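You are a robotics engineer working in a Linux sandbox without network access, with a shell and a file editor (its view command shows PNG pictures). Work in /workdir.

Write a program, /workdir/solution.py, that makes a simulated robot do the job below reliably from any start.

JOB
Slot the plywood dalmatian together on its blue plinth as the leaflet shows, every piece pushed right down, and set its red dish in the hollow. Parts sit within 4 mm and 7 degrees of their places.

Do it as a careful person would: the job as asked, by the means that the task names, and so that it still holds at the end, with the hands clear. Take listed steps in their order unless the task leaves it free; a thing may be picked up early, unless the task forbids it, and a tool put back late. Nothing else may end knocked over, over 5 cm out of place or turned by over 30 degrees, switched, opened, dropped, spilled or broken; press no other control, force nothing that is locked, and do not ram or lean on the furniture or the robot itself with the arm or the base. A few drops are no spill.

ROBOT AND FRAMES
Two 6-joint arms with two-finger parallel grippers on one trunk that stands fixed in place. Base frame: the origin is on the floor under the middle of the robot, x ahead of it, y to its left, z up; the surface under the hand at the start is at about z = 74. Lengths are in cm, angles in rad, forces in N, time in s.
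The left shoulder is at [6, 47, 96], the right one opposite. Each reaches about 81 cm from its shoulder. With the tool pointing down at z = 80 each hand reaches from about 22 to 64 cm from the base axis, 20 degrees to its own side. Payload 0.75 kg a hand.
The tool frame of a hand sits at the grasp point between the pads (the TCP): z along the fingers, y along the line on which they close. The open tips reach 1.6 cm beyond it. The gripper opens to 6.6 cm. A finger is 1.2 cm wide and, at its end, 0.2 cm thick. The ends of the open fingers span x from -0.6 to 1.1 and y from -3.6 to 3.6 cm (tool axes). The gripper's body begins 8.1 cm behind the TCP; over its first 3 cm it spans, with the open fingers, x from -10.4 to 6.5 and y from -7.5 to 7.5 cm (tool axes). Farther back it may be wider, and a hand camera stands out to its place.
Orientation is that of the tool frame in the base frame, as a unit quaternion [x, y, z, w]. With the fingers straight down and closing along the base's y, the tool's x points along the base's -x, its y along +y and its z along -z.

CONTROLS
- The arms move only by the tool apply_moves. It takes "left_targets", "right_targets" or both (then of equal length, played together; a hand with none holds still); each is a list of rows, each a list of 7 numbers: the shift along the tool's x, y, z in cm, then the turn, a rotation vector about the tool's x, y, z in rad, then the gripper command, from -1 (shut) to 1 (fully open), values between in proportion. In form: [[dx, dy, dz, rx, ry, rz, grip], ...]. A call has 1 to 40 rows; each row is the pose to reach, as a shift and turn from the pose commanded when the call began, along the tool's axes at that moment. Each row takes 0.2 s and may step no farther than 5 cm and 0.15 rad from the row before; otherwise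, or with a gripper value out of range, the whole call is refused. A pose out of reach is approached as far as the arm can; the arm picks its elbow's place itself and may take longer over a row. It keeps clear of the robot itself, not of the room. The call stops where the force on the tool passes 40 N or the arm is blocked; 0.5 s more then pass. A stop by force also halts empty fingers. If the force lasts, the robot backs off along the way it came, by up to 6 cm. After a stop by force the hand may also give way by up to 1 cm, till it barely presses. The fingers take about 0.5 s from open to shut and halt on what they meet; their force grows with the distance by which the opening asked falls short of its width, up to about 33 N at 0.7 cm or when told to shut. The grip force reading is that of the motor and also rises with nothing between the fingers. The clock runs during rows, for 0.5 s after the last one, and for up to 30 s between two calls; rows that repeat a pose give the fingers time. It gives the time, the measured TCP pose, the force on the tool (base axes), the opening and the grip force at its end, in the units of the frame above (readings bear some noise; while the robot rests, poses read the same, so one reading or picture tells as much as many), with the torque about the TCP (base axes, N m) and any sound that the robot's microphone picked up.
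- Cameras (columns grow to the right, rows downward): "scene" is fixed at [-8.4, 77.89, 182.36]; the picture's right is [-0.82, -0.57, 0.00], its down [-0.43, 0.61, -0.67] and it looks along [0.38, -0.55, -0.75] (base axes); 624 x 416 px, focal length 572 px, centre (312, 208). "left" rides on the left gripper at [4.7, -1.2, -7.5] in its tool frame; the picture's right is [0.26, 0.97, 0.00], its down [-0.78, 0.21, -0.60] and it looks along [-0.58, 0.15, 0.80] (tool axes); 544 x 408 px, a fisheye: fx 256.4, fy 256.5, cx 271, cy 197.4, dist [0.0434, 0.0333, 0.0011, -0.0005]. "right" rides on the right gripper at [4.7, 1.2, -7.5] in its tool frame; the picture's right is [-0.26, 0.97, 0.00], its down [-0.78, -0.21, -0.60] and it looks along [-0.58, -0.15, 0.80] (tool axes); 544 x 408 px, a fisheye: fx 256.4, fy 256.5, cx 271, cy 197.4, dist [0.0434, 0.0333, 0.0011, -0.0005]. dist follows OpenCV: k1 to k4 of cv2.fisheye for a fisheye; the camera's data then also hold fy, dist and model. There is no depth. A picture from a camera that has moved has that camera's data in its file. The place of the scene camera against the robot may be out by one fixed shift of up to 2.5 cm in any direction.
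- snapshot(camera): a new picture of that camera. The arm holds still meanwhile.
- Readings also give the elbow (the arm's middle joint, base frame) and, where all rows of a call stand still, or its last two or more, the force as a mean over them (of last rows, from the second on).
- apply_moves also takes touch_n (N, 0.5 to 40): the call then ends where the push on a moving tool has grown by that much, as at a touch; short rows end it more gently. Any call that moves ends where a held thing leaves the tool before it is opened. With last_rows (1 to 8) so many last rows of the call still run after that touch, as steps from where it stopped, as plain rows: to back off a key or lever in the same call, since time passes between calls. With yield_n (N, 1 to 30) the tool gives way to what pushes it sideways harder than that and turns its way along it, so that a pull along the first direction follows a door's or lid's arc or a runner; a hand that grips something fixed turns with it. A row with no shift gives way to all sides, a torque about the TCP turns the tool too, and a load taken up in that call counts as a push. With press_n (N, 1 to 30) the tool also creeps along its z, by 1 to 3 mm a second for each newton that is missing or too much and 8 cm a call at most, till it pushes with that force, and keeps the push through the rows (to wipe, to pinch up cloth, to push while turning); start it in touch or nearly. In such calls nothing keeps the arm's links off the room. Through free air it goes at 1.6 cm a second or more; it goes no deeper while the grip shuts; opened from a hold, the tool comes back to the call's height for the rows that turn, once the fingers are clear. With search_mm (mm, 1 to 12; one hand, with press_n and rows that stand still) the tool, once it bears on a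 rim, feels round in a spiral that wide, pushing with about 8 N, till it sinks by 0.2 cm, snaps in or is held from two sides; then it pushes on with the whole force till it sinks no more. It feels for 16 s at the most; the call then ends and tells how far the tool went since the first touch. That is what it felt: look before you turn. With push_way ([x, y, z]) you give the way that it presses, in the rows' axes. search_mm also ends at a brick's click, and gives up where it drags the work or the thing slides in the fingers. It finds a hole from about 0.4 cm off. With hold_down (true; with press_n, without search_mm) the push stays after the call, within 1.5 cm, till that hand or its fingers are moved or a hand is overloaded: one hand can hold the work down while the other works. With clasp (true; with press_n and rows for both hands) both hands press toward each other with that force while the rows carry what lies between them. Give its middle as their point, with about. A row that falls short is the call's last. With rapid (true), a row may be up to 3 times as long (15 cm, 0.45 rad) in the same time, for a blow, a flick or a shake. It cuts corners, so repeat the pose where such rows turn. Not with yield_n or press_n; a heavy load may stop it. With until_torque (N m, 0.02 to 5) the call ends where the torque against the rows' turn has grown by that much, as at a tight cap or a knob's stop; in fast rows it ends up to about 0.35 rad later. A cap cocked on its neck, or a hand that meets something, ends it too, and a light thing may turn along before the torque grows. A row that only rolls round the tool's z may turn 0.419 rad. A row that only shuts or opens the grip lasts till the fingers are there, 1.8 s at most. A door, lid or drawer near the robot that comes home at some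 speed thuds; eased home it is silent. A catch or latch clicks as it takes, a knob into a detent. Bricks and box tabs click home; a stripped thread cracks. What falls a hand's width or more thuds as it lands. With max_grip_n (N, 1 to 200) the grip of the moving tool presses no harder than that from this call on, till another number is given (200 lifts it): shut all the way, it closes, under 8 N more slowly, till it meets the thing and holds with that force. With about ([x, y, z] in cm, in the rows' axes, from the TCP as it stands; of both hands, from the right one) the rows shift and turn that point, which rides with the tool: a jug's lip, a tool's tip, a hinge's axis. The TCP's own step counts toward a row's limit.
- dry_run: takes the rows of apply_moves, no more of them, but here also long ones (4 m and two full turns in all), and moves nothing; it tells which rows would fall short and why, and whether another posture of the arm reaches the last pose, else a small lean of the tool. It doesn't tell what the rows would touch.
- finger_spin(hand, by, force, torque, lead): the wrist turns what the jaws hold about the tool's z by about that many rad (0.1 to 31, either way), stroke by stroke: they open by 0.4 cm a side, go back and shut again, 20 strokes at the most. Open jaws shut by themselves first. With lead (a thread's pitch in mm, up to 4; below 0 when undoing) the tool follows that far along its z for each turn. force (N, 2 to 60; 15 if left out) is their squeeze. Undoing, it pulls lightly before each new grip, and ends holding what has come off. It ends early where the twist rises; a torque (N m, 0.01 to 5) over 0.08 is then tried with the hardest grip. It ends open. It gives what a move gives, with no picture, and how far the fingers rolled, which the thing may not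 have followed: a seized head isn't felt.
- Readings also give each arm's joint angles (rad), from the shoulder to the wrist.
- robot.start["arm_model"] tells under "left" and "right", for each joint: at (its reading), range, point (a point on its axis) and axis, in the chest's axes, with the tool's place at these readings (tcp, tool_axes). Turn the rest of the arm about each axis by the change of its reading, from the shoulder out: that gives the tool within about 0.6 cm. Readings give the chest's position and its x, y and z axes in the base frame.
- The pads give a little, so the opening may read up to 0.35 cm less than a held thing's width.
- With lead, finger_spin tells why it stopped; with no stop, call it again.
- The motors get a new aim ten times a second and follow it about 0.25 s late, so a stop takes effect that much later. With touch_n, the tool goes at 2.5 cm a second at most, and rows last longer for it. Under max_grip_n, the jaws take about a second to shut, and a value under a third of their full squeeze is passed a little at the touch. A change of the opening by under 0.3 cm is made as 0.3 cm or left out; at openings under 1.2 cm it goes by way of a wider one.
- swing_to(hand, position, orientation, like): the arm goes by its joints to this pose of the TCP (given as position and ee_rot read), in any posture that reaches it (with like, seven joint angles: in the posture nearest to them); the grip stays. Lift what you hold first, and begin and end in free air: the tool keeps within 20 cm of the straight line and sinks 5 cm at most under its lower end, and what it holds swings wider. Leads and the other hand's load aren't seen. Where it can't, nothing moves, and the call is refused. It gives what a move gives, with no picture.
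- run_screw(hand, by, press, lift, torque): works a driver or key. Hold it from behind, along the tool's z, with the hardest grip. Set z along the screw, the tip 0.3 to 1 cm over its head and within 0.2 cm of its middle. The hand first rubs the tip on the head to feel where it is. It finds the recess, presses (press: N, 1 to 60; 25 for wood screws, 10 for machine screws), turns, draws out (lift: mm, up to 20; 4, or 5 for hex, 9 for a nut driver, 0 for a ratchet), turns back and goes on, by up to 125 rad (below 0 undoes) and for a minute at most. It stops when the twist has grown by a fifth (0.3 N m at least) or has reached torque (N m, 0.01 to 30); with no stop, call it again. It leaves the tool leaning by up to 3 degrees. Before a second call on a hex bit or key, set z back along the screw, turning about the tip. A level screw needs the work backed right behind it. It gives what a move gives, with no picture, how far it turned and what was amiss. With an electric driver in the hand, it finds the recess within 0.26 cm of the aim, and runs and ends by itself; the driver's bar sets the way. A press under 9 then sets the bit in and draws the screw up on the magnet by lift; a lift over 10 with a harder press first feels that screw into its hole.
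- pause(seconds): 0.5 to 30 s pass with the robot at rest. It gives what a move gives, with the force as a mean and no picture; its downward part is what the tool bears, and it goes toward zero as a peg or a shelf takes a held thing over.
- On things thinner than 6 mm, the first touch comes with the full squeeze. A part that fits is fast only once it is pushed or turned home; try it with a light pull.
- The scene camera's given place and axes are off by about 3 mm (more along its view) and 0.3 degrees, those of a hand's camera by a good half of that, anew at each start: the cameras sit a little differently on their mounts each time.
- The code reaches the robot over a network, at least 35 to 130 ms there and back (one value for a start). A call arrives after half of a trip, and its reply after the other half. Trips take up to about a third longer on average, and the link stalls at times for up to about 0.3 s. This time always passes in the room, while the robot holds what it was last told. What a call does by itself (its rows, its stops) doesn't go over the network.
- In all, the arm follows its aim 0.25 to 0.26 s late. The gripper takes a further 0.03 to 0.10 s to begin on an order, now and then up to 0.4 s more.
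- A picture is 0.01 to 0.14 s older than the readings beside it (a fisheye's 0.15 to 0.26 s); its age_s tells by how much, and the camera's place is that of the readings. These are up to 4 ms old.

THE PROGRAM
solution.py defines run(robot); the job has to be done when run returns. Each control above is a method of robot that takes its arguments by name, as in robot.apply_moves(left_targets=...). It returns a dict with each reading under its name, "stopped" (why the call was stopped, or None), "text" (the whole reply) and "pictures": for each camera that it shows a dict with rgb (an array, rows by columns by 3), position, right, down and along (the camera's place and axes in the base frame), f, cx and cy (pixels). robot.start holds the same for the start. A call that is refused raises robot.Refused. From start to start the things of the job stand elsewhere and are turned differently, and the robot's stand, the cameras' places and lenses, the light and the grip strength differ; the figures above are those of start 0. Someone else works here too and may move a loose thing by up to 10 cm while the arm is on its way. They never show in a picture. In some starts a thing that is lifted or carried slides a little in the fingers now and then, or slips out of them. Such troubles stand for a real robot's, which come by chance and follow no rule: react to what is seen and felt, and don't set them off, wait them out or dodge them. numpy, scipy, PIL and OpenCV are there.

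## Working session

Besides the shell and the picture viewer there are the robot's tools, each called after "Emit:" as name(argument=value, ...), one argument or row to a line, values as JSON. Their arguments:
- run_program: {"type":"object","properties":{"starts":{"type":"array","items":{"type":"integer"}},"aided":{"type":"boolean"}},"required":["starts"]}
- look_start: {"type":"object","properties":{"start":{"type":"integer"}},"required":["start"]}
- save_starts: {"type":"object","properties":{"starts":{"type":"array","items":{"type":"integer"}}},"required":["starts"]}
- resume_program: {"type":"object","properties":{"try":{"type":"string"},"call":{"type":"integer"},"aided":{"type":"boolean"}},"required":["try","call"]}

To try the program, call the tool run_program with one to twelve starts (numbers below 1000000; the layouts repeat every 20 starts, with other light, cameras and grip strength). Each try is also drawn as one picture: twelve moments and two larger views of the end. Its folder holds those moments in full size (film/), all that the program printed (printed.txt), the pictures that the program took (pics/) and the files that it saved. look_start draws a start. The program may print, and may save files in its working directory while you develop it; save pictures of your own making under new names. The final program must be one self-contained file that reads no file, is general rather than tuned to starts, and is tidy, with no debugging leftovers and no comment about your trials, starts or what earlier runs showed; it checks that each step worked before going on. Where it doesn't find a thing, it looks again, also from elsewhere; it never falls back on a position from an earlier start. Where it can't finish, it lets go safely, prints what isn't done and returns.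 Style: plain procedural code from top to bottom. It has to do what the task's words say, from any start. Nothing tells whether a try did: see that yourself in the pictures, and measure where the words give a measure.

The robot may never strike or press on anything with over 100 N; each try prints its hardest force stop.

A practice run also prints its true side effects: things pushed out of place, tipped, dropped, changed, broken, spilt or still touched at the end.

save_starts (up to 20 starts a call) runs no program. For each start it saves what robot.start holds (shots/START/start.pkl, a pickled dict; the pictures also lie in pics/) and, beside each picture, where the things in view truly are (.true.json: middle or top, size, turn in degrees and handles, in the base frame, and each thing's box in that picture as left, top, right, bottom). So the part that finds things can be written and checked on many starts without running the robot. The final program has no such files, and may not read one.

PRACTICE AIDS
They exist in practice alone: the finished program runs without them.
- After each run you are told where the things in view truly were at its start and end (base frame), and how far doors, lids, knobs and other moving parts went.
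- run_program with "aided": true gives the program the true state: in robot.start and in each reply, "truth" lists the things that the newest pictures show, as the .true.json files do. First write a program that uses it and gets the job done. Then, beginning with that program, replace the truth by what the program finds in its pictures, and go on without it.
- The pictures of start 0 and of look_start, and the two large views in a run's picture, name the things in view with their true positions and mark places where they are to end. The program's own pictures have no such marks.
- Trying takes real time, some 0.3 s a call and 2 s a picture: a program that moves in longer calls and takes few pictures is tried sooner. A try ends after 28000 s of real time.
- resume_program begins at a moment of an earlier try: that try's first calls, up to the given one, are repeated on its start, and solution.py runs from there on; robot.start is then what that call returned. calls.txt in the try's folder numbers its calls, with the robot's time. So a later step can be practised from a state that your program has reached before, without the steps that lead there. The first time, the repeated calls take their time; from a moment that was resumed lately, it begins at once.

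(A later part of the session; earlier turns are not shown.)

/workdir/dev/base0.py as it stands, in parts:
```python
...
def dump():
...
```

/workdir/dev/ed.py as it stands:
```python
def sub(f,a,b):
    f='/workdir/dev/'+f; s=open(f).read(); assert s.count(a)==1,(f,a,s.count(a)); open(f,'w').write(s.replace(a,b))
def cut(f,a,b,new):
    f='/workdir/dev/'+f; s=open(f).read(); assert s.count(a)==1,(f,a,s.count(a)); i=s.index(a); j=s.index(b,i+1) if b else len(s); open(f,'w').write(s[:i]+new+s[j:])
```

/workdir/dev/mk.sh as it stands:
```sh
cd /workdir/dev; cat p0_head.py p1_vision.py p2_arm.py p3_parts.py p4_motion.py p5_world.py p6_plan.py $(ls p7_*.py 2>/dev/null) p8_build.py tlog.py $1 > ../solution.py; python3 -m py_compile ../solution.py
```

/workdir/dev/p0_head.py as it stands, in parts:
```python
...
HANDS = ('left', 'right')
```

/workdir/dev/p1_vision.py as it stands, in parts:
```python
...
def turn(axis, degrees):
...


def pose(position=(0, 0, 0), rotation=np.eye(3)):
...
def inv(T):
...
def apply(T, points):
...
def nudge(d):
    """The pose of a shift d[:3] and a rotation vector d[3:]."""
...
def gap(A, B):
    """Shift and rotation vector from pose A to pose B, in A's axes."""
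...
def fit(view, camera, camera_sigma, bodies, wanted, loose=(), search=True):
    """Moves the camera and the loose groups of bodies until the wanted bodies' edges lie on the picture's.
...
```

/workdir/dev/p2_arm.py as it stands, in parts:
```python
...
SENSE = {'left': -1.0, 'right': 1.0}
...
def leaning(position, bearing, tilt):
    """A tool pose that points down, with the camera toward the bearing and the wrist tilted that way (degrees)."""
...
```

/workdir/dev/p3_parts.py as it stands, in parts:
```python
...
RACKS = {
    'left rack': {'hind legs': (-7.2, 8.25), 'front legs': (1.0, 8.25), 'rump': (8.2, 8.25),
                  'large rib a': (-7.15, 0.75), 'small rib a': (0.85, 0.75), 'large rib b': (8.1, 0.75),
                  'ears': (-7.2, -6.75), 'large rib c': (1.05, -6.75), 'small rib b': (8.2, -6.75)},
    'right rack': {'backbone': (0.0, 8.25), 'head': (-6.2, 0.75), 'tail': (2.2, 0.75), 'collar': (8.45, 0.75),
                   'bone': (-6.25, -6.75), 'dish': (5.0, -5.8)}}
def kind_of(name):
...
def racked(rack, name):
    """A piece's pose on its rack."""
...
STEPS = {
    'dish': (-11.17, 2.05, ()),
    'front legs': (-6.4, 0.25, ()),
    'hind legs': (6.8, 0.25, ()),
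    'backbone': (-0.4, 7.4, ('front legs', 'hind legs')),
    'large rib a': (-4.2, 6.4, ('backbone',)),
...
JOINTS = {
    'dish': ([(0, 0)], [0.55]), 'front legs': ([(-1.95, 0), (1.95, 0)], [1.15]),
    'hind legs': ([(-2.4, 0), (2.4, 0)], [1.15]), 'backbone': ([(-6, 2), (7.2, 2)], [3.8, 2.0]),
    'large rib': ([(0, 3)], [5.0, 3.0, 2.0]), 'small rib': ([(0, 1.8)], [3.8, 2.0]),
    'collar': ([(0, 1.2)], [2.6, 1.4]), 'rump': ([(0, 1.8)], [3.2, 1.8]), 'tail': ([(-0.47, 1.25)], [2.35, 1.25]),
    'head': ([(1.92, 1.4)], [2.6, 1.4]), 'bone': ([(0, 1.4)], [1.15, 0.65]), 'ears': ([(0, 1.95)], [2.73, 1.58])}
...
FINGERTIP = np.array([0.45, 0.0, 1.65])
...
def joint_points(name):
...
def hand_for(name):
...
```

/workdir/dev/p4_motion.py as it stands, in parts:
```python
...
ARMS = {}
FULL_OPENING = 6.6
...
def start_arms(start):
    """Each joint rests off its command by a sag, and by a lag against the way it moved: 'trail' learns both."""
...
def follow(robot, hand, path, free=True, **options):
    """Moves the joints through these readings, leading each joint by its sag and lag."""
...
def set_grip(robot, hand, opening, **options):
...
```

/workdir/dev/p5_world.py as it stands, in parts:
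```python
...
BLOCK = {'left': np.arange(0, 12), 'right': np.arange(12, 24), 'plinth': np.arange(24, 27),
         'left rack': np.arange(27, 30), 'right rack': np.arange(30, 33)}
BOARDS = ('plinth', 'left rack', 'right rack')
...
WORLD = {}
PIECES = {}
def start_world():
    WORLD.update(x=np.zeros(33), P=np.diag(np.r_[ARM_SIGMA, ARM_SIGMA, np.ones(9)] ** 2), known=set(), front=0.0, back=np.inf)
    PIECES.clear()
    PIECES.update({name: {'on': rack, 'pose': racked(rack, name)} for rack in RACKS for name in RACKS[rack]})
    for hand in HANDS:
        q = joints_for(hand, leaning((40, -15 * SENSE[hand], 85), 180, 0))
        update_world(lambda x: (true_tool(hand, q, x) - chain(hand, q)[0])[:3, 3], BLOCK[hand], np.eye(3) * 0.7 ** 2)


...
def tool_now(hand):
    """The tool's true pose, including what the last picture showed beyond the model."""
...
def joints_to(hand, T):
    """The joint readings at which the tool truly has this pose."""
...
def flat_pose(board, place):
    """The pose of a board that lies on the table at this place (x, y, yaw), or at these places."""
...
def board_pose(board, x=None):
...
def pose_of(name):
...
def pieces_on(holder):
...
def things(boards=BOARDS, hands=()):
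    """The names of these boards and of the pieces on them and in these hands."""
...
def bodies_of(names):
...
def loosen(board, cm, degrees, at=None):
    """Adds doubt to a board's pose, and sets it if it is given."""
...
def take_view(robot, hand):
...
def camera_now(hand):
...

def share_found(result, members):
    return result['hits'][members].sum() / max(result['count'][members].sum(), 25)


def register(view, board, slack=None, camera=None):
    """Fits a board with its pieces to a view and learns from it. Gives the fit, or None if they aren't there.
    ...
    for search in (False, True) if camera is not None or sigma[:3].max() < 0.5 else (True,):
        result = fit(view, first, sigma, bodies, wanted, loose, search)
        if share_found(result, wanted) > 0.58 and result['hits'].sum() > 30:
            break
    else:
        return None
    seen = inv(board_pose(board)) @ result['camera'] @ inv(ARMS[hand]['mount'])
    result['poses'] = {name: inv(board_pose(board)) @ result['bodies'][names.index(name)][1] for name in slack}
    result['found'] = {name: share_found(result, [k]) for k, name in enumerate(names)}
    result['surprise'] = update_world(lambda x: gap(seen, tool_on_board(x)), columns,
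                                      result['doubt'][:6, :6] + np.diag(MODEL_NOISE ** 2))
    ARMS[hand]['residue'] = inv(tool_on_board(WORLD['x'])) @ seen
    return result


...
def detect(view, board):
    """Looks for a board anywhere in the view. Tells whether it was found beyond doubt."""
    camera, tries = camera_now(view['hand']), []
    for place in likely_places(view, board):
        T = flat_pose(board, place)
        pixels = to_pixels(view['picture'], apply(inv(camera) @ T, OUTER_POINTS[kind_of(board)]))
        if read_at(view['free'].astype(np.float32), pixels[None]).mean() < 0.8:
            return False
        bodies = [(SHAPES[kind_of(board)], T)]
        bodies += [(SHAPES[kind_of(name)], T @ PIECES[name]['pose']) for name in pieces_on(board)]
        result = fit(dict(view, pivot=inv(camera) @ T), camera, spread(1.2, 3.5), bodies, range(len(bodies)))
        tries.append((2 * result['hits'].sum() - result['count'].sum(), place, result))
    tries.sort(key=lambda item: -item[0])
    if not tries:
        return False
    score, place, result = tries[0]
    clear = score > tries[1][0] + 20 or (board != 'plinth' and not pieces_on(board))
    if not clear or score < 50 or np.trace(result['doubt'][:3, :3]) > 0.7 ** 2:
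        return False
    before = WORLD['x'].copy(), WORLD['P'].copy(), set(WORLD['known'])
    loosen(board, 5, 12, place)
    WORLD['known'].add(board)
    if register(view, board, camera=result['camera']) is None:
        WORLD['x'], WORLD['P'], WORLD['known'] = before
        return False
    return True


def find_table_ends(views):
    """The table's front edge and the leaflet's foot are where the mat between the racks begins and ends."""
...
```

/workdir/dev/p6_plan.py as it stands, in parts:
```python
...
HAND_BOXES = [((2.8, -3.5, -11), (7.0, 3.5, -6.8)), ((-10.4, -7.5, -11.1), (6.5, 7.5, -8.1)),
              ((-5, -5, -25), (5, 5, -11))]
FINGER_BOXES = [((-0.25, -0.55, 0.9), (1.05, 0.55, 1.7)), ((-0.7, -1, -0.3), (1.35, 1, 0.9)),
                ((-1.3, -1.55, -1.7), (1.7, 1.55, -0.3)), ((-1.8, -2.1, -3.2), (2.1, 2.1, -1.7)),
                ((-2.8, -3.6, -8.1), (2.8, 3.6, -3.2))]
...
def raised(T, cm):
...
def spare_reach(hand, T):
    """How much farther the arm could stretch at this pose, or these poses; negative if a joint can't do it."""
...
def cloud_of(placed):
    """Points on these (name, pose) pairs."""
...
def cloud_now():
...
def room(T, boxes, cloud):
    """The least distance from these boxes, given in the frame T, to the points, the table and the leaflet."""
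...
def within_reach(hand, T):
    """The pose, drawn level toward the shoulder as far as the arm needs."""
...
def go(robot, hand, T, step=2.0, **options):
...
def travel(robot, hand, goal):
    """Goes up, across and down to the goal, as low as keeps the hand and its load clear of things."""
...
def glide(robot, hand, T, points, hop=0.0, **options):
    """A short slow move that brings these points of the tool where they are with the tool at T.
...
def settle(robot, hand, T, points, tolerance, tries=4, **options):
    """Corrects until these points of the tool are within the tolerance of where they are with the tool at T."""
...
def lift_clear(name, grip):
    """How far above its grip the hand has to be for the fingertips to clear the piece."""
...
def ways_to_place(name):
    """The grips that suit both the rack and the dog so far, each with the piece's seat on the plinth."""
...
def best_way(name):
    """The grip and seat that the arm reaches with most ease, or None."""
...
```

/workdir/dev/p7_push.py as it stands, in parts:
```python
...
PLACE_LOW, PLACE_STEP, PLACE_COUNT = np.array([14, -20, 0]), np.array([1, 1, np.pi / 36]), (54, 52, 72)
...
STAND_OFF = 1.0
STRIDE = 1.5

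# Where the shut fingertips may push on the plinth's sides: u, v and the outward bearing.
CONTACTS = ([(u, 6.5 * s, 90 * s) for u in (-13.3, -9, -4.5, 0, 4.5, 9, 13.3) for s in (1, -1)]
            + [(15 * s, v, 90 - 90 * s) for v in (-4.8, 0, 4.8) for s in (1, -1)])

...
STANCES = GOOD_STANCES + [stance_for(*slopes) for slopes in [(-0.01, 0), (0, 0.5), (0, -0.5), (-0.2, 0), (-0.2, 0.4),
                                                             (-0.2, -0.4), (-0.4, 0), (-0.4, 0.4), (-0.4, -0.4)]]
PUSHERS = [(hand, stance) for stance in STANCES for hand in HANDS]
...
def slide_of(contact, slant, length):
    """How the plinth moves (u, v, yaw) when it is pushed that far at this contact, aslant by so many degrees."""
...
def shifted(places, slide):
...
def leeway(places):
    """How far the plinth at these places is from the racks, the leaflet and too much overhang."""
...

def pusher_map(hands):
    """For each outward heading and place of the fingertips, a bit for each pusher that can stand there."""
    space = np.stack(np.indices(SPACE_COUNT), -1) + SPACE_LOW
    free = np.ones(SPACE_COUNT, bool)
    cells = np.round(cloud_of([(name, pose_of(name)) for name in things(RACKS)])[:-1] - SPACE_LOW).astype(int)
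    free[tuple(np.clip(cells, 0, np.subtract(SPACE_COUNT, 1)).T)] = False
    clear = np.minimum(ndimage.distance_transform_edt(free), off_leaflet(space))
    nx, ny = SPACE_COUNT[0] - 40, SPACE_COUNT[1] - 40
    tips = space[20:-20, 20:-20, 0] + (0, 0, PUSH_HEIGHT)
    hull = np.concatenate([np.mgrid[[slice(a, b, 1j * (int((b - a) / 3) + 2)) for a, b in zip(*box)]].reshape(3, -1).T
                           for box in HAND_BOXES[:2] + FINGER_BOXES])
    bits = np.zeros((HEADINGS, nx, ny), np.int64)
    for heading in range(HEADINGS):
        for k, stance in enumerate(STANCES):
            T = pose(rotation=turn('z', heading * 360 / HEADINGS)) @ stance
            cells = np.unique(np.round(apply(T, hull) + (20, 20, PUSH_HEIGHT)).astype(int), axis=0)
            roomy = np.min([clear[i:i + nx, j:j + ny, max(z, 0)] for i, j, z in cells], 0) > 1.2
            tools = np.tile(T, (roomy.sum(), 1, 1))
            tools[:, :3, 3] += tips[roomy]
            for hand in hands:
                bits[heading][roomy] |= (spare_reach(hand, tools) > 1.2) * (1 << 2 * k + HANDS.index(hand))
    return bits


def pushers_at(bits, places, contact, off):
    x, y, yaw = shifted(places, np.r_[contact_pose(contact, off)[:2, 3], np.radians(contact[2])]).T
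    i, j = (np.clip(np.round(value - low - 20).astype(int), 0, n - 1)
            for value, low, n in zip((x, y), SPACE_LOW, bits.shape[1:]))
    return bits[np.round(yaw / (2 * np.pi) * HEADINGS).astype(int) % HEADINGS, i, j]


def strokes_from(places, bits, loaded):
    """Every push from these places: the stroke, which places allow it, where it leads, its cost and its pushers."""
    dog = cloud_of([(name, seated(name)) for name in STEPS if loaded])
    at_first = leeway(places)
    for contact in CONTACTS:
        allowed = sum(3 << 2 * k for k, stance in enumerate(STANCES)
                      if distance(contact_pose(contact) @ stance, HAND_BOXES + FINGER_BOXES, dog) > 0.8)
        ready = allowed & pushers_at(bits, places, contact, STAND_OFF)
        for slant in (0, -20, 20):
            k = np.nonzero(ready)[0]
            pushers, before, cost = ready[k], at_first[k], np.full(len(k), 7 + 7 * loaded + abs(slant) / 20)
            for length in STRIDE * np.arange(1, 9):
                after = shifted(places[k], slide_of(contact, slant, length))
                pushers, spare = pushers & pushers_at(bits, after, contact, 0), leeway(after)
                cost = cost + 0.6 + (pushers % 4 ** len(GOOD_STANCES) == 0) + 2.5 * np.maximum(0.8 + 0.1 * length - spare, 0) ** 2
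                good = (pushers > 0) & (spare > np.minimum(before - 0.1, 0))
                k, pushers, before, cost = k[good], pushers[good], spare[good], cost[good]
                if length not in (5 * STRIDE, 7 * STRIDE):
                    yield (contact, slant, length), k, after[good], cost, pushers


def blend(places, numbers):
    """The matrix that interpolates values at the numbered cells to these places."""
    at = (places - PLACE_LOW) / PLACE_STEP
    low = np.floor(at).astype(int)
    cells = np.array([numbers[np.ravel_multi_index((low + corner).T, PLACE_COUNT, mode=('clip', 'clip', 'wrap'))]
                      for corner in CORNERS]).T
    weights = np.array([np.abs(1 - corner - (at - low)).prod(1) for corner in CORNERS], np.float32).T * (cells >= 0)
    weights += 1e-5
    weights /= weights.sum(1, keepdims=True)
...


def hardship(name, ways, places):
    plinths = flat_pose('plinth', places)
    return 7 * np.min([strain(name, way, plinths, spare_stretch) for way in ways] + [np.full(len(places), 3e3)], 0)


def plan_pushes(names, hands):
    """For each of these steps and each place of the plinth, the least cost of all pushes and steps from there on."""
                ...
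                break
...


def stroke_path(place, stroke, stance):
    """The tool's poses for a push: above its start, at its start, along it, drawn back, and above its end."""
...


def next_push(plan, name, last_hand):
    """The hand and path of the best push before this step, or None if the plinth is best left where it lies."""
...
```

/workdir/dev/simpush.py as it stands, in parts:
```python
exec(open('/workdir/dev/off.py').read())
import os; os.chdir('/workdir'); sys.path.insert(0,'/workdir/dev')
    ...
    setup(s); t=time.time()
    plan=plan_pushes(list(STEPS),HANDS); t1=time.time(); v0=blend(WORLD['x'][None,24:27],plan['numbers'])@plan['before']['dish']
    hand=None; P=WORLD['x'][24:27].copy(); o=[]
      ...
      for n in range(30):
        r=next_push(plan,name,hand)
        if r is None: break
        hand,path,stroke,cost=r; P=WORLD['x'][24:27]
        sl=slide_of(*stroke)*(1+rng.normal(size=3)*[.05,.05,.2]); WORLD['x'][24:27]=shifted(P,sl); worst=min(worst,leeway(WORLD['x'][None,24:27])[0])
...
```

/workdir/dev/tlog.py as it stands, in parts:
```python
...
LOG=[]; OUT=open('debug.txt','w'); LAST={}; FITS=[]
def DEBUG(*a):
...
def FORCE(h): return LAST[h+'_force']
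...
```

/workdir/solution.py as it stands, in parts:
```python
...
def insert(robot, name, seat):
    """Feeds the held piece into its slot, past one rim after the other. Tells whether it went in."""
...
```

```bash
cd /workdir && cp -r dev /tmp/dev_backup_$(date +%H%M) && cat > dev/p8_build.py <<'E'


# ---------------------------------------------------------------- looking

SLOT_PLAY = np.r_[0.1, 0.05, 0.05, np.radians([1.0, 0.5, 0.7])]
SEAT_PLAY = np.r_[0.04, 0.04, 0.04, np.radians([0.8, 1.5, 0.6])]
UNSEATED = np.r_[0.12, 0.4, 0.12, np.radians([1.5, 3, 2])]

# Places from which the left hand overlooks the table, with its swing and tilt; the right hand mirrors them.
VIEWPOINTS = [((38, 32, 104), 0, -10), ((30, 14, 103), -30, 10), ((36, 4, 100), -50, 15), ((40, 14, 102), 10, -5),
              ((30, 36, 108), 10, 10), ((28, 22, 110), -10, 10), ((44, 30, 108), -30, -5), ((30, 8, 108), -20, 0)]


def other_hand(hand):
    return 'right' if hand == 'left' else 'left'


def park(robot, hand):
    T = leaning((24, -38 * SENSE[hand], 104), 180, 0)
    if np.linalg.norm(gap(T, tool_now(hand))[:3]) > 5:
        travel(robot, hand, T)


def take_turn(robot, hand):
    """Gives this hand the table to itself."""
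    park(robot, other_hand(hand))
    WORLD['hand'] = hand


def look_round(robot, hand, viewpoints):
    """Views from one place after another, with the hand and its load above everything on the table."""
    take_turn(robot, hand)
    side, top = -SENSE[hand], cloud_now()[:, 2].max()
    for (x, y, z), swing, tilt in viewpoints:
        T = leaning((x, side * y, z), 180 + side * swing, tilt)
        load = [cloud_of([(name, T @ PIECES[name]['pose'])])[:-1, 2].min() for name in pieces_on(hand)]
        travel(robot, hand, within_reach(hand, raised(T, max(0, top + 3 - min(load + [z - 2])))))
        yield take_view(robot, hand)


def sight(view, board):
    return bool(board in WORLD['known'] and register(view, board)) or detect(view, board)


def find(robot, hand, board):
    """Searches for a board that isn't where it was expected. Tells whether it was found."""
    DEBUG('FIND', board, WORLD['x'][BLOCK[board]] * (1, 1, 57.3))
    loosen(board, 0.5, 2)
    for looker in (hand, other_hand(hand)) if board == 'plinth' else (hand,):
        for view in look_round(robot, looker, VIEWPOINTS[board == 'plinth':]):
            if sight(view, board):
                DEBUG('FOUND', view, WORLD['x'][BLOCK[board]] * (1, 1, 57.3))
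                return True
    return False


def survey(robot):
    """Finds the plinth, the racks and the table's ends. Tells whether all were found."""
    views = []
    for viewpoints in (VIEWPOINTS[:4], VIEWPOINTS[4:], VIEWPOINTS):
        for hand in HANDS:
            for view in look_round(robot, hand, viewpoints):
                views.append(view)
                for board in (hand + ' rack', 'plinth'):
                    sight(view, board)
        if len(WORLD['known']) == len(BOARDS):
            find_table_ends(views)
            DEBUG('survey', WORLD['x'][24:].reshape(3, 3) * (1, 1, 57.3), WORLD['front'], WORLD['back'])
            return True
    return False


def see_held(view, name):
    """Fits the held piece to the view and keeps its pose in the hand. Tells whether it was found."""
    hand = view['hand']
    names = things(hands=[hand])
    k, tool, best = names.index(name), tool_now(hand), (0.5, None)
    for slip in (1, 3, 8):
        sigma = np.r_[0.1 * slip, 0.1, 0.1 * slip, np.radians([2 if name == 'dish' else 0.5, 1.5 * slip, 0.5])]
        result = fit(view, camera_now(hand), np.zeros(6), bodies_of(names), [k],
                     [(tool @ pose((0.4, 0, 0.8)), [k], sigma)], search=slip > 1)
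        best = max(best, (share_found(result, [k], 12) - 0.01 * slip, result), key=lambda item: item[0])
        if best[0] > 0.72:
            break
    DEBUG('  held', view, best[1] or result, slip, best[0], best[1] and gap(PIECES[name]['pose'], inv(tool) @ best[1]['bodies'][k][1]))
    if best[1] is not None:
        PIECES[name]['pose'] = inv(tool) @ best[1]['bodies'][k][1]
    return best[1] is not None


def off_seat(name, T):
    """Shift and turn of a piece at T from its seat, in its own axes at its joints."""
    joint = pose(joint_points(name).mean(0))
    return gap(PIECES[name]['seat'] @ joint, T @ joint)


def see_dog(view, doubtful=()):
    """Fits the plinth and the pieces on it, each within its play, and keeps how they stand. Gives the fit or None."""
    slack = {name: UNSEATED if name in doubtful else SEAT_PLAY for name in pieces_on('plinth')}
    result = register(view, 'plinth', slack)
    for name in slack if result else ():
        if result['found'][name] > 0.6:
            joint = pose(joint_points(name).mean(0))
            off = off_seat(name, result['poses'][name]) * (1 if name in doubtful else (0.8, 0.5, 0.8, 0.8, 1, 0.6))
            PIECES[name]['pose'] = PIECES[name]['seat'] @ joint @ nudge(off) @ inv(joint)
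    return result


# ---------------------------------------------------------------- pushing the plinth

def plinth_place():
    return WORLD['x'][BLOCK['plinth']].copy()


def push(robot, hand, stroke, stance):
    """Makes one push with the shut fingertips and sees where the plinth went. Tells whether it was seen."""
    take_turn(robot, hand)
    planned, ARMS[hand]['grip'] = plinth_place(), 0
    for attempt in range(2):
        travel(robot, hand, stroke_path(plinth_place(), stroke, stance)[0])
        if attempt or see_dog(take_view(robot, hand)):
            break
        if not find(robot, hand, 'plinth'):
            return False
        if np.abs((plinth_place() - planned) * (1, 1, 15)).max() > 1.5:
            return True
        take_turn(robot, hand)
    before = plinth_place()
    path = stroke_path(before, stroke, stance)
    go(robot, hand, path[1], 1.0)
    settle(robot, hand, path[1], [FINGERTIP], 0.3, 3)
    if np.linalg.norm(apply(path[1], FINGERTIP) - apply(tool_now(hand), FINGERTIP)) < 0.9:
        follow(robot, hand, [joints_to(hand, T) for T in path[2:-2]], free=False)
        DEBUG('pushed', apply(tool_now(hand), FINGERTIP) - apply(path[-3], FINGERTIP), FORCE(hand))
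        settle(robot, hand, path[-3], [FINGERTIP], 0.4, 1, free=False)
        loosen('plinth', 0.2 + 0.06 * stroke[2], 1 + 0.6 * stroke[2], shifted(before, slide_of(*stroke)))
    follow(robot, hand, [joints_to(hand, T) for T in path[-2:]], free=False)
    travel(robot, hand, within_reach(hand, raised(path[-1], 9)))
    seen = sight(take_view(robot, hand), 'plinth') or find(robot, hand, 'plinth')
    DEBUG('PUSH', len(LOG) - 1, hand, stroke, [k for k, s in enumerate(STANCES) if s is stance], before * (1, 1, 57.3), slide_of(*stroke) * (1, 1, 57.3), np.r_[turn('z', -57.3 * before[2])[:2, :2] @ (plinth_place() - before)[:2], 57.3 * (plinth_place() - before)[2]], leeway(plinth_place()[None]))
    return seen


def arrange(robot, name):
    """Pushes the plinth to where this piece and the later ones can be set. Gives the way to set it, or None."""
    names, fresh = list(STEPS)[list(STEPS).index(name):], False
    for _ in range(25):
        if name not in PLAN.get('before', ()) or np.abs(PLAN['racks'] - WORLD['x'][RACK_BLOCKS]).max() > 1.5:
            plan_pushes(names)
            fresh = True
        chosen = next_push(name, WORLD['hand'])
        if not fresh and (chosen or best_way(name) is None):
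            PLAN.clear()
        elif chosen is None:
            break
        elif not push(robot, *chosen):
            return None
    return best_way(name)


# ---------------------------------------------------------------- taking and setting a piece

AIMS = np.array([(0, 0), (0, 0), (0, 0), (1, 1), (-1, -1), (1, -1), (-1, 1), (0, 0), (2, 0), (-2, 0), (0, 2), (0, -2)]) * 0.11


def holding(name):
    return ARMS[hand_for(name)]['opening'] > (3 if name == 'dish' else 0.15)


def clearing(name):
    """An opening that lets go of the piece without touching its neighbours."""
    return 5.8 if name == 'dish' else 1.4 if 'rib' in name else 2.0


def grasp(robot, name, at):
    """Comes down on the piece, which stands at this pose, and shuts the fingers on it."""
    hand, grip = hand_for(name), PIECES[name]['grip']
    T = at @ grip @ pose((0, -ARMS[hand]['midplane'], 0))
    go(robot, hand, T, 1.0)
    settle(robot, hand, T, [FINGERTIP], 0.15)
    DEBUG('at grip', gap(T, tool_now(hand)))
    set_grip(robot, hand, 0, max_grip_n=15 if name == 'dish' else 200)
    held = inv(tool_now(hand)) @ at
    if name != 'dish':
        held[1, 3] -= apply(held, apply(grip, FINGERTIP))[1] - ARMS[hand]['midplane']
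    loosen(PIECES[name]['on'], 0.2, 0.6)
    PIECES[name].update(on=hand, pose=held)


def pick(robot, name):
    """Takes the piece out of its rack."""
    hand, rack, grip = hand_for(name), PIECES[name]['on'], PIECES[name]['grip']
    take_turn(robot, hand)
    ARMS[hand]['grip'] = FULL_OPENING if name == 'dish' else 2.4
    travel(robot, hand, raised(pose_of(name) @ grip, lift_clear(name, grip)))
    view = take_view(robot, hand)
    result = register(view, rack, {name: SLOT_PLAY})
    DEBUG('rack', view, result, result and result['found'][name])
    if result is None:
        find(robot, hand, rack)
        return
    if result['found'][name] < 0.4:
        PIECES[name]['on'] = None
        return
    PIECES[name]['pose'] = result['poses'][name]
    grasp(robot, name, pose_of(name))
    go(robot, hand, raised(tool_now(hand), 2.5), 0.6, free=False)
    DEBUG('opening', ARMS[hand]['opening'])
    if holding(name) and see_held(take_view(robot, hand), name) and name != 'dish':
        ARMS[hand]['midplane'] = apply(PIECES[name]['pose'], apply(grip, FINGERTIP))[1]


def tool_for(name, board, goal, height=0.0):
    """The tool's pose that has the held piece this high above the goal, a pose on the board."""
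    return raised(board_pose(board) @ goal @ inv(PIECES[name]['pose']), height)


def off_goal(name, board, goal):
    """How far each of the piece's joints is from the goal, in the board's axes."""
    return apply(inv(board_pose(board)) @ pose_of(name), joint_points(name)) - apply(goal, joint_points(name))


def held_points(name):
    return apply(PIECES[name]['pose'], joint_points(name))


def aim(robot, name, board, seat):
    """Looks at the held piece and at what it slots into. Gives its seat as that now stands, or None."""
    hand, receivers = hand_for(name), STEPS[name][2] if board == 'plinth' else ()
    if not holding(name):
        return None
    view = take_view(robot, hand)
    see_held(view, name)
    result = see_dog(view) if board == 'plinth' else register(view, board)
    if result is None:
        DEBUG('  dog None', view)
        return None
    shifts = [apply(result['poses'][other] @ inv(PIECES[other]['seat']), point) - point
              for other, point in zip(receivers, apply(seat, joint_points(name)))]
    DEBUG('  dog', view, result, np.array(shifts).ravel()[:, None].T, off_goal(name, board, seat).ravel()[:, None].T, [round(float(result['found'][o]),2) for o in receivers])
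    return pose(np.mean(shifts, 0) * (1, 1, 0)) @ seat if shifts else seat


def lower(robot, name, board, goal, top, bottom):
    """Lowers the held piece step by step. Gives the height at which it caught on something, or None."""
    hand = hand_for(name)
    for height in np.linspace(top, bottom, int(np.ceil((top - bottom) / 0.85)) + 1)[1:]:
        for extra in (0, 0.35):
            glide(robot, hand, tool_for(name, board, goal, height - extra), held_points(name), free=False)
            if name == 'backbone':
                see_held(take_view(robot, hand), name)
            reached = off_goal(name, board, goal)[:, 2].max()
            DEBUG('down', height - extra, off_goal(name, board, goal).ravel()[:, None].T, FORCE(hand))
            if not 0.25 < reached - height < 0.55:
                break
        if reached - height > 0.25 or not holding(name):
            return reached
    return None


def feed(robot, name, board, seat):
    """Feeds the held piece into its slot, past one rim after the other. Tells whether it went in."""
    hand, rims = hand_for(name), JOINTS[kind_of(name)][1] if board == 'plinth' else [0.3 if name == 'dish' else 1.2]
    travel(robot, hand, tool_for(name, board, seat, rims[0] + 1.2))
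    goal = aim(robot, name, board, seat)
    height, misses = rims[0] + 0.35, 0
    if goal is None or np.abs(off_goal(name, board, goal)[:, :2]).max() > 2.5:
        return False
    glide(robot, hand, tool_for(name, board, goal, height), held_points(name))
    while height > 0:
        goal = aim(robot, name, board, seat)
        if goal is None or misses == len(AIMS):
            return False
        goal = pose(np.r_[AIMS[misses], 0]) @ goal
        settle(robot, hand, tool_for(name, board, goal, height), held_points(name), 0.09, 5, hop=0.7)
        DEBUG('settled', height, off_goal(name, board, goal).ravel()[:, None].T, len(LOG))
        below = max([rim + 0.3 for rim in rims if rim + 0.7 < height] + [0])
        caught = lower(robot, name, board, goal, height, below)
        if caught is None or caught < max(rims[-1] - 0.65, 0.3):
            height = below if caught is None else 0
        else:
            DEBUG('MISS', caught)
            misses, height = misses + 1, caught + 0.35
            glide(robot, hand, tool_for(name, board, goal, height), held_points(name), hop=0.7, free=False)
    return True


def press_home(robot, name, board, seat):
    """Pushes the held piece right down, eases off and lets go of it."""
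    hand, points, grip = hand_for(name), held_points(name), inv(PIECES[name]['pose'])
    glide(robot, hand, tool_for(name, board, seat, -0.6), points, free=False)
    DEBUG('press', off_goal(name, board, seat).ravel()[:, None].T, FORCE(hand))
    eased = tool_for(name, board, seat, off_goal(name, board, seat)[:, 2].max() + 0.12)
    glide(robot, hand, eased, points, free=False)
    settle(robot, hand, eased, points, 0.1, 4, free=False)
    DEBUG('relaxed', off_goal(name, board, seat).ravel()[:, None].T, FORCE(hand))
    set_grip(robot, hand, clearing(name))
    PIECES[name].update(on=board, pose=seat)
    go(robot, hand, raised(tool_now(hand), lift_clear(name, grip) + 1), 0.7, free=False)


def within_arm(name):
    """Whether the hand, holding the piece as it does, reaches its seat."""
    heights = (0, JOINTS[kind_of(name)][1][0] + 1.2)
    return min(spare_reach(hand_for(name), tool_for(name, 'plinth', PIECES[name]['seat'], h)) for h in heights) > 0


def put_back(robot, name):
    """Returns the held piece to its rack."""
    hand = hand_for(name)
    rack = hand + ' rack'
    DEBUG('PUT BACK', name)
    take_turn(robot, hand)
    for _ in range(2):
        if feed(robot, name, rack, racked(rack, name)):
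            press_home(robot, name, rack, racked(rack, name))
            return
        if not (holding(name) and find(robot, hand, rack)):
            return


def set_piece(robot, name):
    """Slots the held piece in, or else puts it back."""
    hand, seat = hand_for(name), PIECES[name]['seat']
    for _ in range(3):
        if not (holding(name) and within_arm(name)):
            break
        take_turn(robot, hand)
        if feed(robot, name, 'plinth', seat):
            press_home(robot, name, 'plinth', seat)
            return
        if not (holding(name) and find(robot, hand, 'plinth')):
            break
    if holding(name):
        put_back(robot, name)
    if PIECES[name]['on'] == hand and not holding(name):
        DEBUG('LOST', name, len(LOG), tool_now(hand)[:3, 3])
        PIECES[name]['on'] = None


def misfit(name):
    """How far a piece stands off its seat, as a share of what is allowed."""
    off = off_seat(name, PIECES[name]['pose'])
    return max(np.linalg.norm(off[:3]) / 0.4, np.linalg.norm(off[3:5 if name == 'dish' else 6]) / np.radians(7))


def check(robot, name):
    """Looks at a piece on the plinth from above its grip. Tells whether it stands there."""
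    hand, grip = hand_for(name), PIECES[name]['grip']
    take_turn(robot, hand)
    for height in (1, 4, 1):
        T = within_reach(hand, raised(board_pose('plinth') @ PIECES[name]['seat'] @ grip, lift_clear(name, grip) + height))
        if np.linalg.norm(gap(T, tool_now(hand))[:3]) > 1.5:
            travel(robot, hand, T)
        view = take_view(robot, hand)
        result = see_dog(view, [name])
        DEBUG('placed', view, result, result and result['found'][name], result and off_seat(name, result['poses'][name]))
        if result and result['found'][name] > 0.6:
            return True
        if result is None:
            find(robot, hand, 'plinth')
            take_turn(robot, hand)
    return False


def straighten(robot, name):
    """Takes hold of a piece on the plinth again, squarely, and pushes it right down."""
    hand, seat = hand_for(name), PIECES[name]['seat']
    DEBUG('STRAIGHTEN', name)
    off = off_goal(name, 'plinth', seat).mean(0)
    set_grip(robot, hand, clearing(name))
    grasp(robot, name, board_pose('plinth') @ pose(off) @ seat)
    press_home(robot, name, 'plinth', seat)


def build(robot, name):
    """Does one step of the leaflet. Tells whether the piece stands in its seat."""
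    piece, touches = PIECES[name], 0
    for _ in range(14):
        if piece['on'] in RACKS:
            way = arrange(robot, name)
            DEBUG('=====', name, way and (way['tilt'], round(float(way['reach']), 1), way['grip'][:3, 3]), LAST['clock'], len(LOG))
            if way is None:
                return False
            piece.update(grip=way['grip'], seat=way['seat'])
            pick(robot, name)
        elif piece['on'] in HANDS:
            set_piece(robot, name)
        elif piece['on'] == 'plinth':
            if not check(robot, name):
                piece['on'] = None
            elif misfit(name) < 0.6 + 0.1 * touches:
                return True
            else:
                straighten(robot, name)
                touches += 1
        else:
            return False
    return False
E
python3 - <<'E'
import sys; sys.path.insert(0,'/workdir/dev')
from ed import *
sub('p7_push.py','def pusher_map(hands):','def pusher_map():')
sub('p7_push.py','            for hand in hands:\n','            for hand in HANDS:\n')
cut('p7_push.py','def plan_pushes','def stroke_path','''def plan_pushes(names):
    """For each of these steps and each place of the plinth, the least cost of all pushes and steps from there on."""
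    places = np.indices(PLACE_COUNT).reshape(3, -1).T * PLACE_STEP + PLACE_LOW
    free = leeway(places) > 0
    places, numbers = np.r_[places[free], [NOWHERE]], np.where(free, np.cumsum(free) - 1, -1).astype(np.int32)
    PLAN.update(bits=pusher_map(), numbers=numbers, racks=WORLD['x'][RACK_BLOCKS], ways={}, before={}, after={})
    value, made_for = 3 * np.maximum(1 - leeway(places), 0) ** 2, None
    for name in reversed(names):
        loaded = name != 'dish'
        if loaded != made_for:
            edges = [(k, blend(after), cost) for _, k, after, cost, _ in strokes_from(places, loaded) if len(k)]
            made_for = loaded
        PLAN['ways'][name], PLAN['after'][name] = ways_to_place(name)[::1 if loaded else 17], value
        value = value + hardship(name, places)
        for _ in range(12):
            previous = value.copy()
            for k, leads, cost in edges:
                value[k] = np.minimum(value[k], cost + leads @ value)
            if (previous - value).max() < 2:
                break
        PLAN['before'][name] = value


''')
cut('p7_push.py','def next_push',None,'''def next_push(name, last_hand):
    """The hand, stroke and stance of the best push before this step, or None if the plinth is best left alone."""
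    places, value = WORLD['x'][None, BLOCK['plinth']], PLAN['before'][name]
    stay = hardship(name, places) + blend(places) @ PLAN['after'][name]
    options = []
    for stroke, k, after, cost, pushers in strokes_from(places, name != 'dish'):
        if len(k):
            cost = cost + blend(after) @ value
            options += [(cost[0] + 2 * (hand != last_hand) + 0.1 * number, hand, stroke, stance)
                        for number, (hand, stance) in enumerate(PUSHERS) if pushers[0] >> number & 1 and cost < stay]
    racks = cloud_of([(other, pose_of(other)) for other in things(RACKS)])
    for cost, hand, stroke, stance in sorted(options, key=lambda option: option[0]):
        path = stroke_path(places[0], stroke, stance)
        if (spare_reach(hand, np.array(path)).min() > 0.5
                and all(room(T, HAND_BOXES + FINGER_BOXES, racks) > 0.4 for T in path)):
            here = blend(places).indices
            value[here] = np.maximum(value[here], cost + 5)
            return hand, stroke, stance
    return None
''')
sub('p7_push.py','def hardship(name, ways, places):\n    plinths = flat_pose(\'plinth\', places)\n',"def hardship(name, places):\n    plinths, ways = flat_pose('plinth', places), PLAN['ways'][name]\n")
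sub('p7_push.py','''def blend(places, numbers):
    """The matrix that interpolates values at the numbered cells to these places."""
    at = (places - PLACE_LOW) / PLACE_STEP
''','''def blend(places):
    """The matrix that interpolates the plan's values to these places. The last value stands for blocked places."""
    at, numbers = (places - PLACE_LOW) / PLACE_STEP, PLAN['numbers']
''')
sub('p7_push.py','def strokes_from(places, bits, loaded):','def strokes_from(places, loaded):')
sub('p7_push.py','pushers_at(bits, places, contact, STAND_OFF)','pushers_at(places, contact, STAND_OFF)')
sub('p7_push.py','pushers_at(bits, after, contact, 0)','pushers_at(after, contact, 0)')
sub('p7_push.py','def pushers_at(bits, places, contact, off):\n',"def pushers_at(places, contact, off):\n    bits = PLAN['bits']\n")
sub('p7_push.py','STRIDE = 1.5\n',"STRIDE = 1.5\nNOWHERE = (150, 0, 0)\nRACK_BLOCKS = np.concatenate([BLOCK[rack] for rack in RACKS])\nPLAN = {}\n")
sub('p5_world.py',"def share_found(result, members):\n    return result['hits'][members].sum() / max(result['count'][members].sum(), 25)","def share_found(result, members, least=25):\n    return result['hits'][members].sum() / max(result['count'][members].sum(), least)")
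sub('p5_world.py',"share_found(result, [k]) for k","share_found(result, [k], 12) for k")
sub('p5_world.py',"known=set(), front=0.0, back=np.inf)","known=set(),\n                 front=0.0, back=np.inf, hand=None)")
sub('p5_world.py',"""        tries.append((2 * result['hits'].sum() - result['count'].sum(), place, result))
""","""        as_before = board in WORLD['known'] and np.cos(place[2] - WORLD['x'][BLOCK[board]][2]) > 0.75
        tries.append((2 * result['hits'].sum() - result['count'].sum() + 25 * as_before, place, result))
""")
sub('p5_world.py',"""    clear = score > tries[1][0] + 20 or (board != 'plinth' and not pieces_on(board))
    if not clear or score < 50 or""","""    if score < max(50, tries[1][0] + 20) or""")
sub('simpush.py',"plan=plan_pushes(list(STEPS),HANDS); t1=time.time(); v0=blend(WORLD['x'][None,24:27],plan['numbers'])@plan['before']['dish']","plan_pushes(list(STEPS)); t1=time.time(); v0=blend(WORLD['x'][None,24:27])@PLAN['before']['dish']")
sub('simpush.py',"next_push(plan,name,hand)","next_push(name,hand)")
sub('simpush.py',"hand,path,stroke,cost=r; P=WORLD['x'][24:27]","hand,stroke,stance=r; P=WORLD['x'][24:27]; path=stroke_path(P,stroke,stance)")
E
cat > dev/t4.py <<'E'

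def main(robot):
    start_arms(robot.start); start_world(); PLAN.clear()
    if not survey(robot): DEBUG('SURVEY FAILED'); return
    for name in STEPS:
        pickle.dump((ARMS,WORLD,PIECES),open(f'state_{len(LOG)-1}.pkl','wb'))
        DEBUG('#####',name,len(LOG)-1)
        if not build(robot,name):
            DEBUG('FAILED',name,PIECES[name]['on']); break
    else: DEBUG('ALL DONE',LAST['clock'])
    for h in HANDS: park(robot,h)
E
sh dev/mk.sh t4.py && python3 dev/simpush.py 5
```

```text
5 9+6s [63.] lee 3.8 0.9 2 l4.5 l6 [36.99 -2.79 36.02] [('tail', 4.2), ('ears', 5.6), ('backbone', 6.1)]
```

Emit:
run_program(
  starts=[5,11,15],
  aided=true,
)

```text
start 5: the program ran to its end; ended at 254 s after 119 calls; force stops 0; side effects: none; picture: runs/016_start5/film.png
truly, at the start (base frame, cm): blue dog plinth middle [43.3, 2.6, 75.4], turned 10.0 degrees; hind legs middle [51.8, 43.7, 80.7], turned -90.0 degrees; front legs middle [51.8, 35.5, 80.7], turned -90.0 degrees; rump middle [51.8, 28.3, 77.9], turned -90.0 degrees; large rib middle [44.3, 43.6, 78.2], turned -90.0 degrees; small rib middle [44.3, 35.7, 77.4], turned -90.0 degrees; large rib middle [44.3, 28.4, 78.2], turned -90.0 degrees; black ears middle [36.8, 43.7, 77.3], turned -90.0 degrees; large rib middle [36.8, 35.4, 78.2], turned -90.0 degrees; small rib middle [36.8, 28.3, 77.4], turned -90.0 degrees; backbone middle [52.5, -26.8, 78.4], turned -93.0 degrees; dog head middle [45.3, -20.2, 78.5], turned -93.0 degrees; dog tail middle [44.9, -28.6, 78.5], turned -93.0 degrees; red collar middle [44.6, -34.8, 77.7], turned -93.0 degrees; plywood bone middle [37.8, -19.8, 76.7], turned -93.0 degrees; toy dog dish middle [38.2, -31.0, 76.4], turned -93.0 degrees
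truly, at the end (base frame, cm): blue dog plinth middle [38.7, -1.6, 75.4], turned 28.0 degrees; hind legs middle [51.8, 43.7, 80.7], turned -90.0 degrees; front legs middle [33.1, -4.6, 81.1], turned -62.0 degrees; rump middle [51.8, 28.3, 77.9], turned -90.0 degrees; large rib middle [44.3, 43.6, 78.2], turned -90.0 degrees; small rib middle [44.3, 35.7, 77.4], turned -90.0 degrees; large rib middle [44.3, 28.4, 78.2], turned -90.0 degrees; black ears middle [36.8, 43.7, 77.3], turned -90.0 degrees; large rib middle [36.8, 35.4, 78.2], turned -90.0 degrees; small rib middle [36.8, 28.3, 77.4], turned -90.0 degrees; backbone middle [52.5, -26.8, 78.4], turned -93.0 degrees; dog head middle [45.3, -20.2, 78.5], turned -93.0 degrees; dog tail middle [44.9, -28.6, 78.5], turned -93.0 degrees; red collar middle [44.6, -34.8, 77.7], turned -93.0 degrees; plywood bone middle [37.8, -19.8, 76.7], turned -93.0 degrees; toy dog dish middle [30.4, -9.8, 77.4], turned -6.0 degrees

start 11: the program ran to its end; ended at 784 s after 394 calls; force stops 2, the hardest at 40 N; side effects: none; picture: runs/016_start11/film.png
truly, at the start (base frame, cm): blue dog plinth middle [45.7, 14.6, 75.4], turned -134.0 degrees; hind legs middle [51.8, 53.7, 80.7], turned -90.0 degrees; front legs middle [51.8, 45.5, 80.7], turned -90.0 degrees; rump middle [51.8, 38.3, 77.9], turned -90.0 degrees; large rib middle [44.3, 53.7, 78.2], turned -90.0 degrees; small rib middle [44.3, 45.7, 77.4], turned -90.0 degrees; large rib middle [44.3, 38.5, 78.2], turned -90.0 degrees; black ears middle [36.8, 53.7, 77.3], turned -90.0 degrees; large rib middle [36.8, 45.5, 78.2], turned -90.0 degrees; small rib middle [36.8, 38.3, 77.4], turned -90.0 degrees; backbone middle [52.3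, -15.6, 78.4], turned -89.0 degrees; dog head middle [44.7, -9.6, 78.5], turned -89.0 degrees; dog tail middle [44.8, -18.0, 78.5], turned -89.0 degrees; red collar middle [44.9, -24.2, 77.7], turned -89.0 degrees; plywood bone middle [37.2, -9.7, 76.7], turned -89.0 degrees; toy dog dish middle [38.2, -20.8, 76.4], turned -89.0 degrees
truly, at the end (base frame, cm): blue dog plinth middle [37.8, 3.5, 75.4], turned 179.0 degrees; hind legs middle [49.8, 51.9, 80.7], turned -97.0 degrees; front legs middle [48.8, 44.1, 80.7], turned -97.0 degrees; rump middle [48.0, 36.6, 77.9], turned -97.0 degrees; large rib middle [42.4, 52.7, 78.2], turned -97.0 degrees; small rib middle [41.5, 44.8, 77.4], turned -97.0 degrees; large rib middle [40.6, 37.6, 78.2], turned -97.0 degrees; black ears middle [35.0, 53.7, 77.3], turned -97.0 degrees; large rib middle [34.0, 45.5, 78.2], turned -97.0 degrees; small rib middle [33.1, 38.3, 77.4], turned -97.0 degrees; backbone middle [52.2, -15.7, 78.4], turned -89.0 degrees; red collar middle [44.9, -24.3, 77.7], turned -89.0 degrees; plywood bone middle [37.1, -9.8, 76.7], turned -89.0 degrees; toy dog dish middle [49.1, 6.5, 77.4], turned -44.0 degrees; rib holder middle [40.7, 45.7, 75.2], turned -97.0 degrees; backbone holder middle [43.9, -15.9, 75.2], turned -89.0 degrees

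start 15: the program ran to its end; ended at 1451 s after 771 calls; force stops 8, the hardest at 62 N; side effects: none; picture: runs/016_start15/film.png
truly, at the start (base frame, cm): blue dog plinth middle [41.7, 16.5, 75.4], turned -92.0 degrees; hind legs middle [46.8, 53.7, 80.7], turned -90.0 degrees; front legs middle [46.8, 45.5, 80.7], turned -90.0 degrees; rump middle [46.8, 38.3, 77.9], turned -90.0 degrees; large rib middle [39.3, 53.6, 78.2], turned -90.0 degrees; small rib middle [39.3, 45.7, 77.4], turned -90.0 degrees; large rib middle [39.3, 38.4, 78.2], turned -90.0 degrees; black ears middle [31.8, 53.7, 77.3], turned -90.0 degrees; large rib middle [31.8, 45.4, 78.2], turned -90.0 degrees; small rib middle [31.8, 38.3, 77.4], turned -90.0 degrees; backbone middle [47.3, -14.1, 78.4], turned -82.0 degrees; dog head middle [39.0, -9.1, 78.5], turned -82.0 degrees; dog tail middle [40.2, -17.4, 78.5], turned -82.0 degrees; red collar middle [41.2, -23.6, 77.7], turned -82.0 degrees; plywood bone middle [31.6, -10.2, 76.7], turned -82.0 degrees; toy dog dish middle [34.1, -21.1, 76.4], turned -82.0 degrees
truly, at the end (base frame, cm): blue dog plinth middle [32.9, 3.8, 75.4], turned 11.0 degrees; hind legs middle [46.8, 53.7, 80.7], turned -90.0 degrees; front legs middle [46.8, 45.5, 80.7], turned -90.0 degrees; rump middle [46.8, 38.3, 77.9], turned -90.0 degrees; large rib middle [39.3, 53.6, 78.2], turned -90.0 degrees; small rib middle [39.3, 45.7, 77.4], turned -90.0 degrees; large rib middle [39.3, 38.4, 78.2], turned -90.0 degrees; black ears middle [31.8, 53.7, 77.3], turned -90.0 degrees; large rib middle [31.8, 45.4, 78.2], turned -90.0 degrees; small rib middle [31.8, 38.3, 77.4], turned -90.0 degrees; backbone middle [47.3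, -14.0, 78.4], turned -82.0 degrees; dog head middle [39.0, -8.8, 78.5], turned -82.0 degrees; dog tail middle [40.2, -17.1, 78.5], turned -82.0 degrees; red collar middle [41.0, -23.3, 77.7], turned -82.0 degrees; plywood bone middle [31.6, -9.9, 76.7], turned -82.0 degrees; toy dog dish middle [33.5, -20.9, 77.5], turned -83.0 degrees
```

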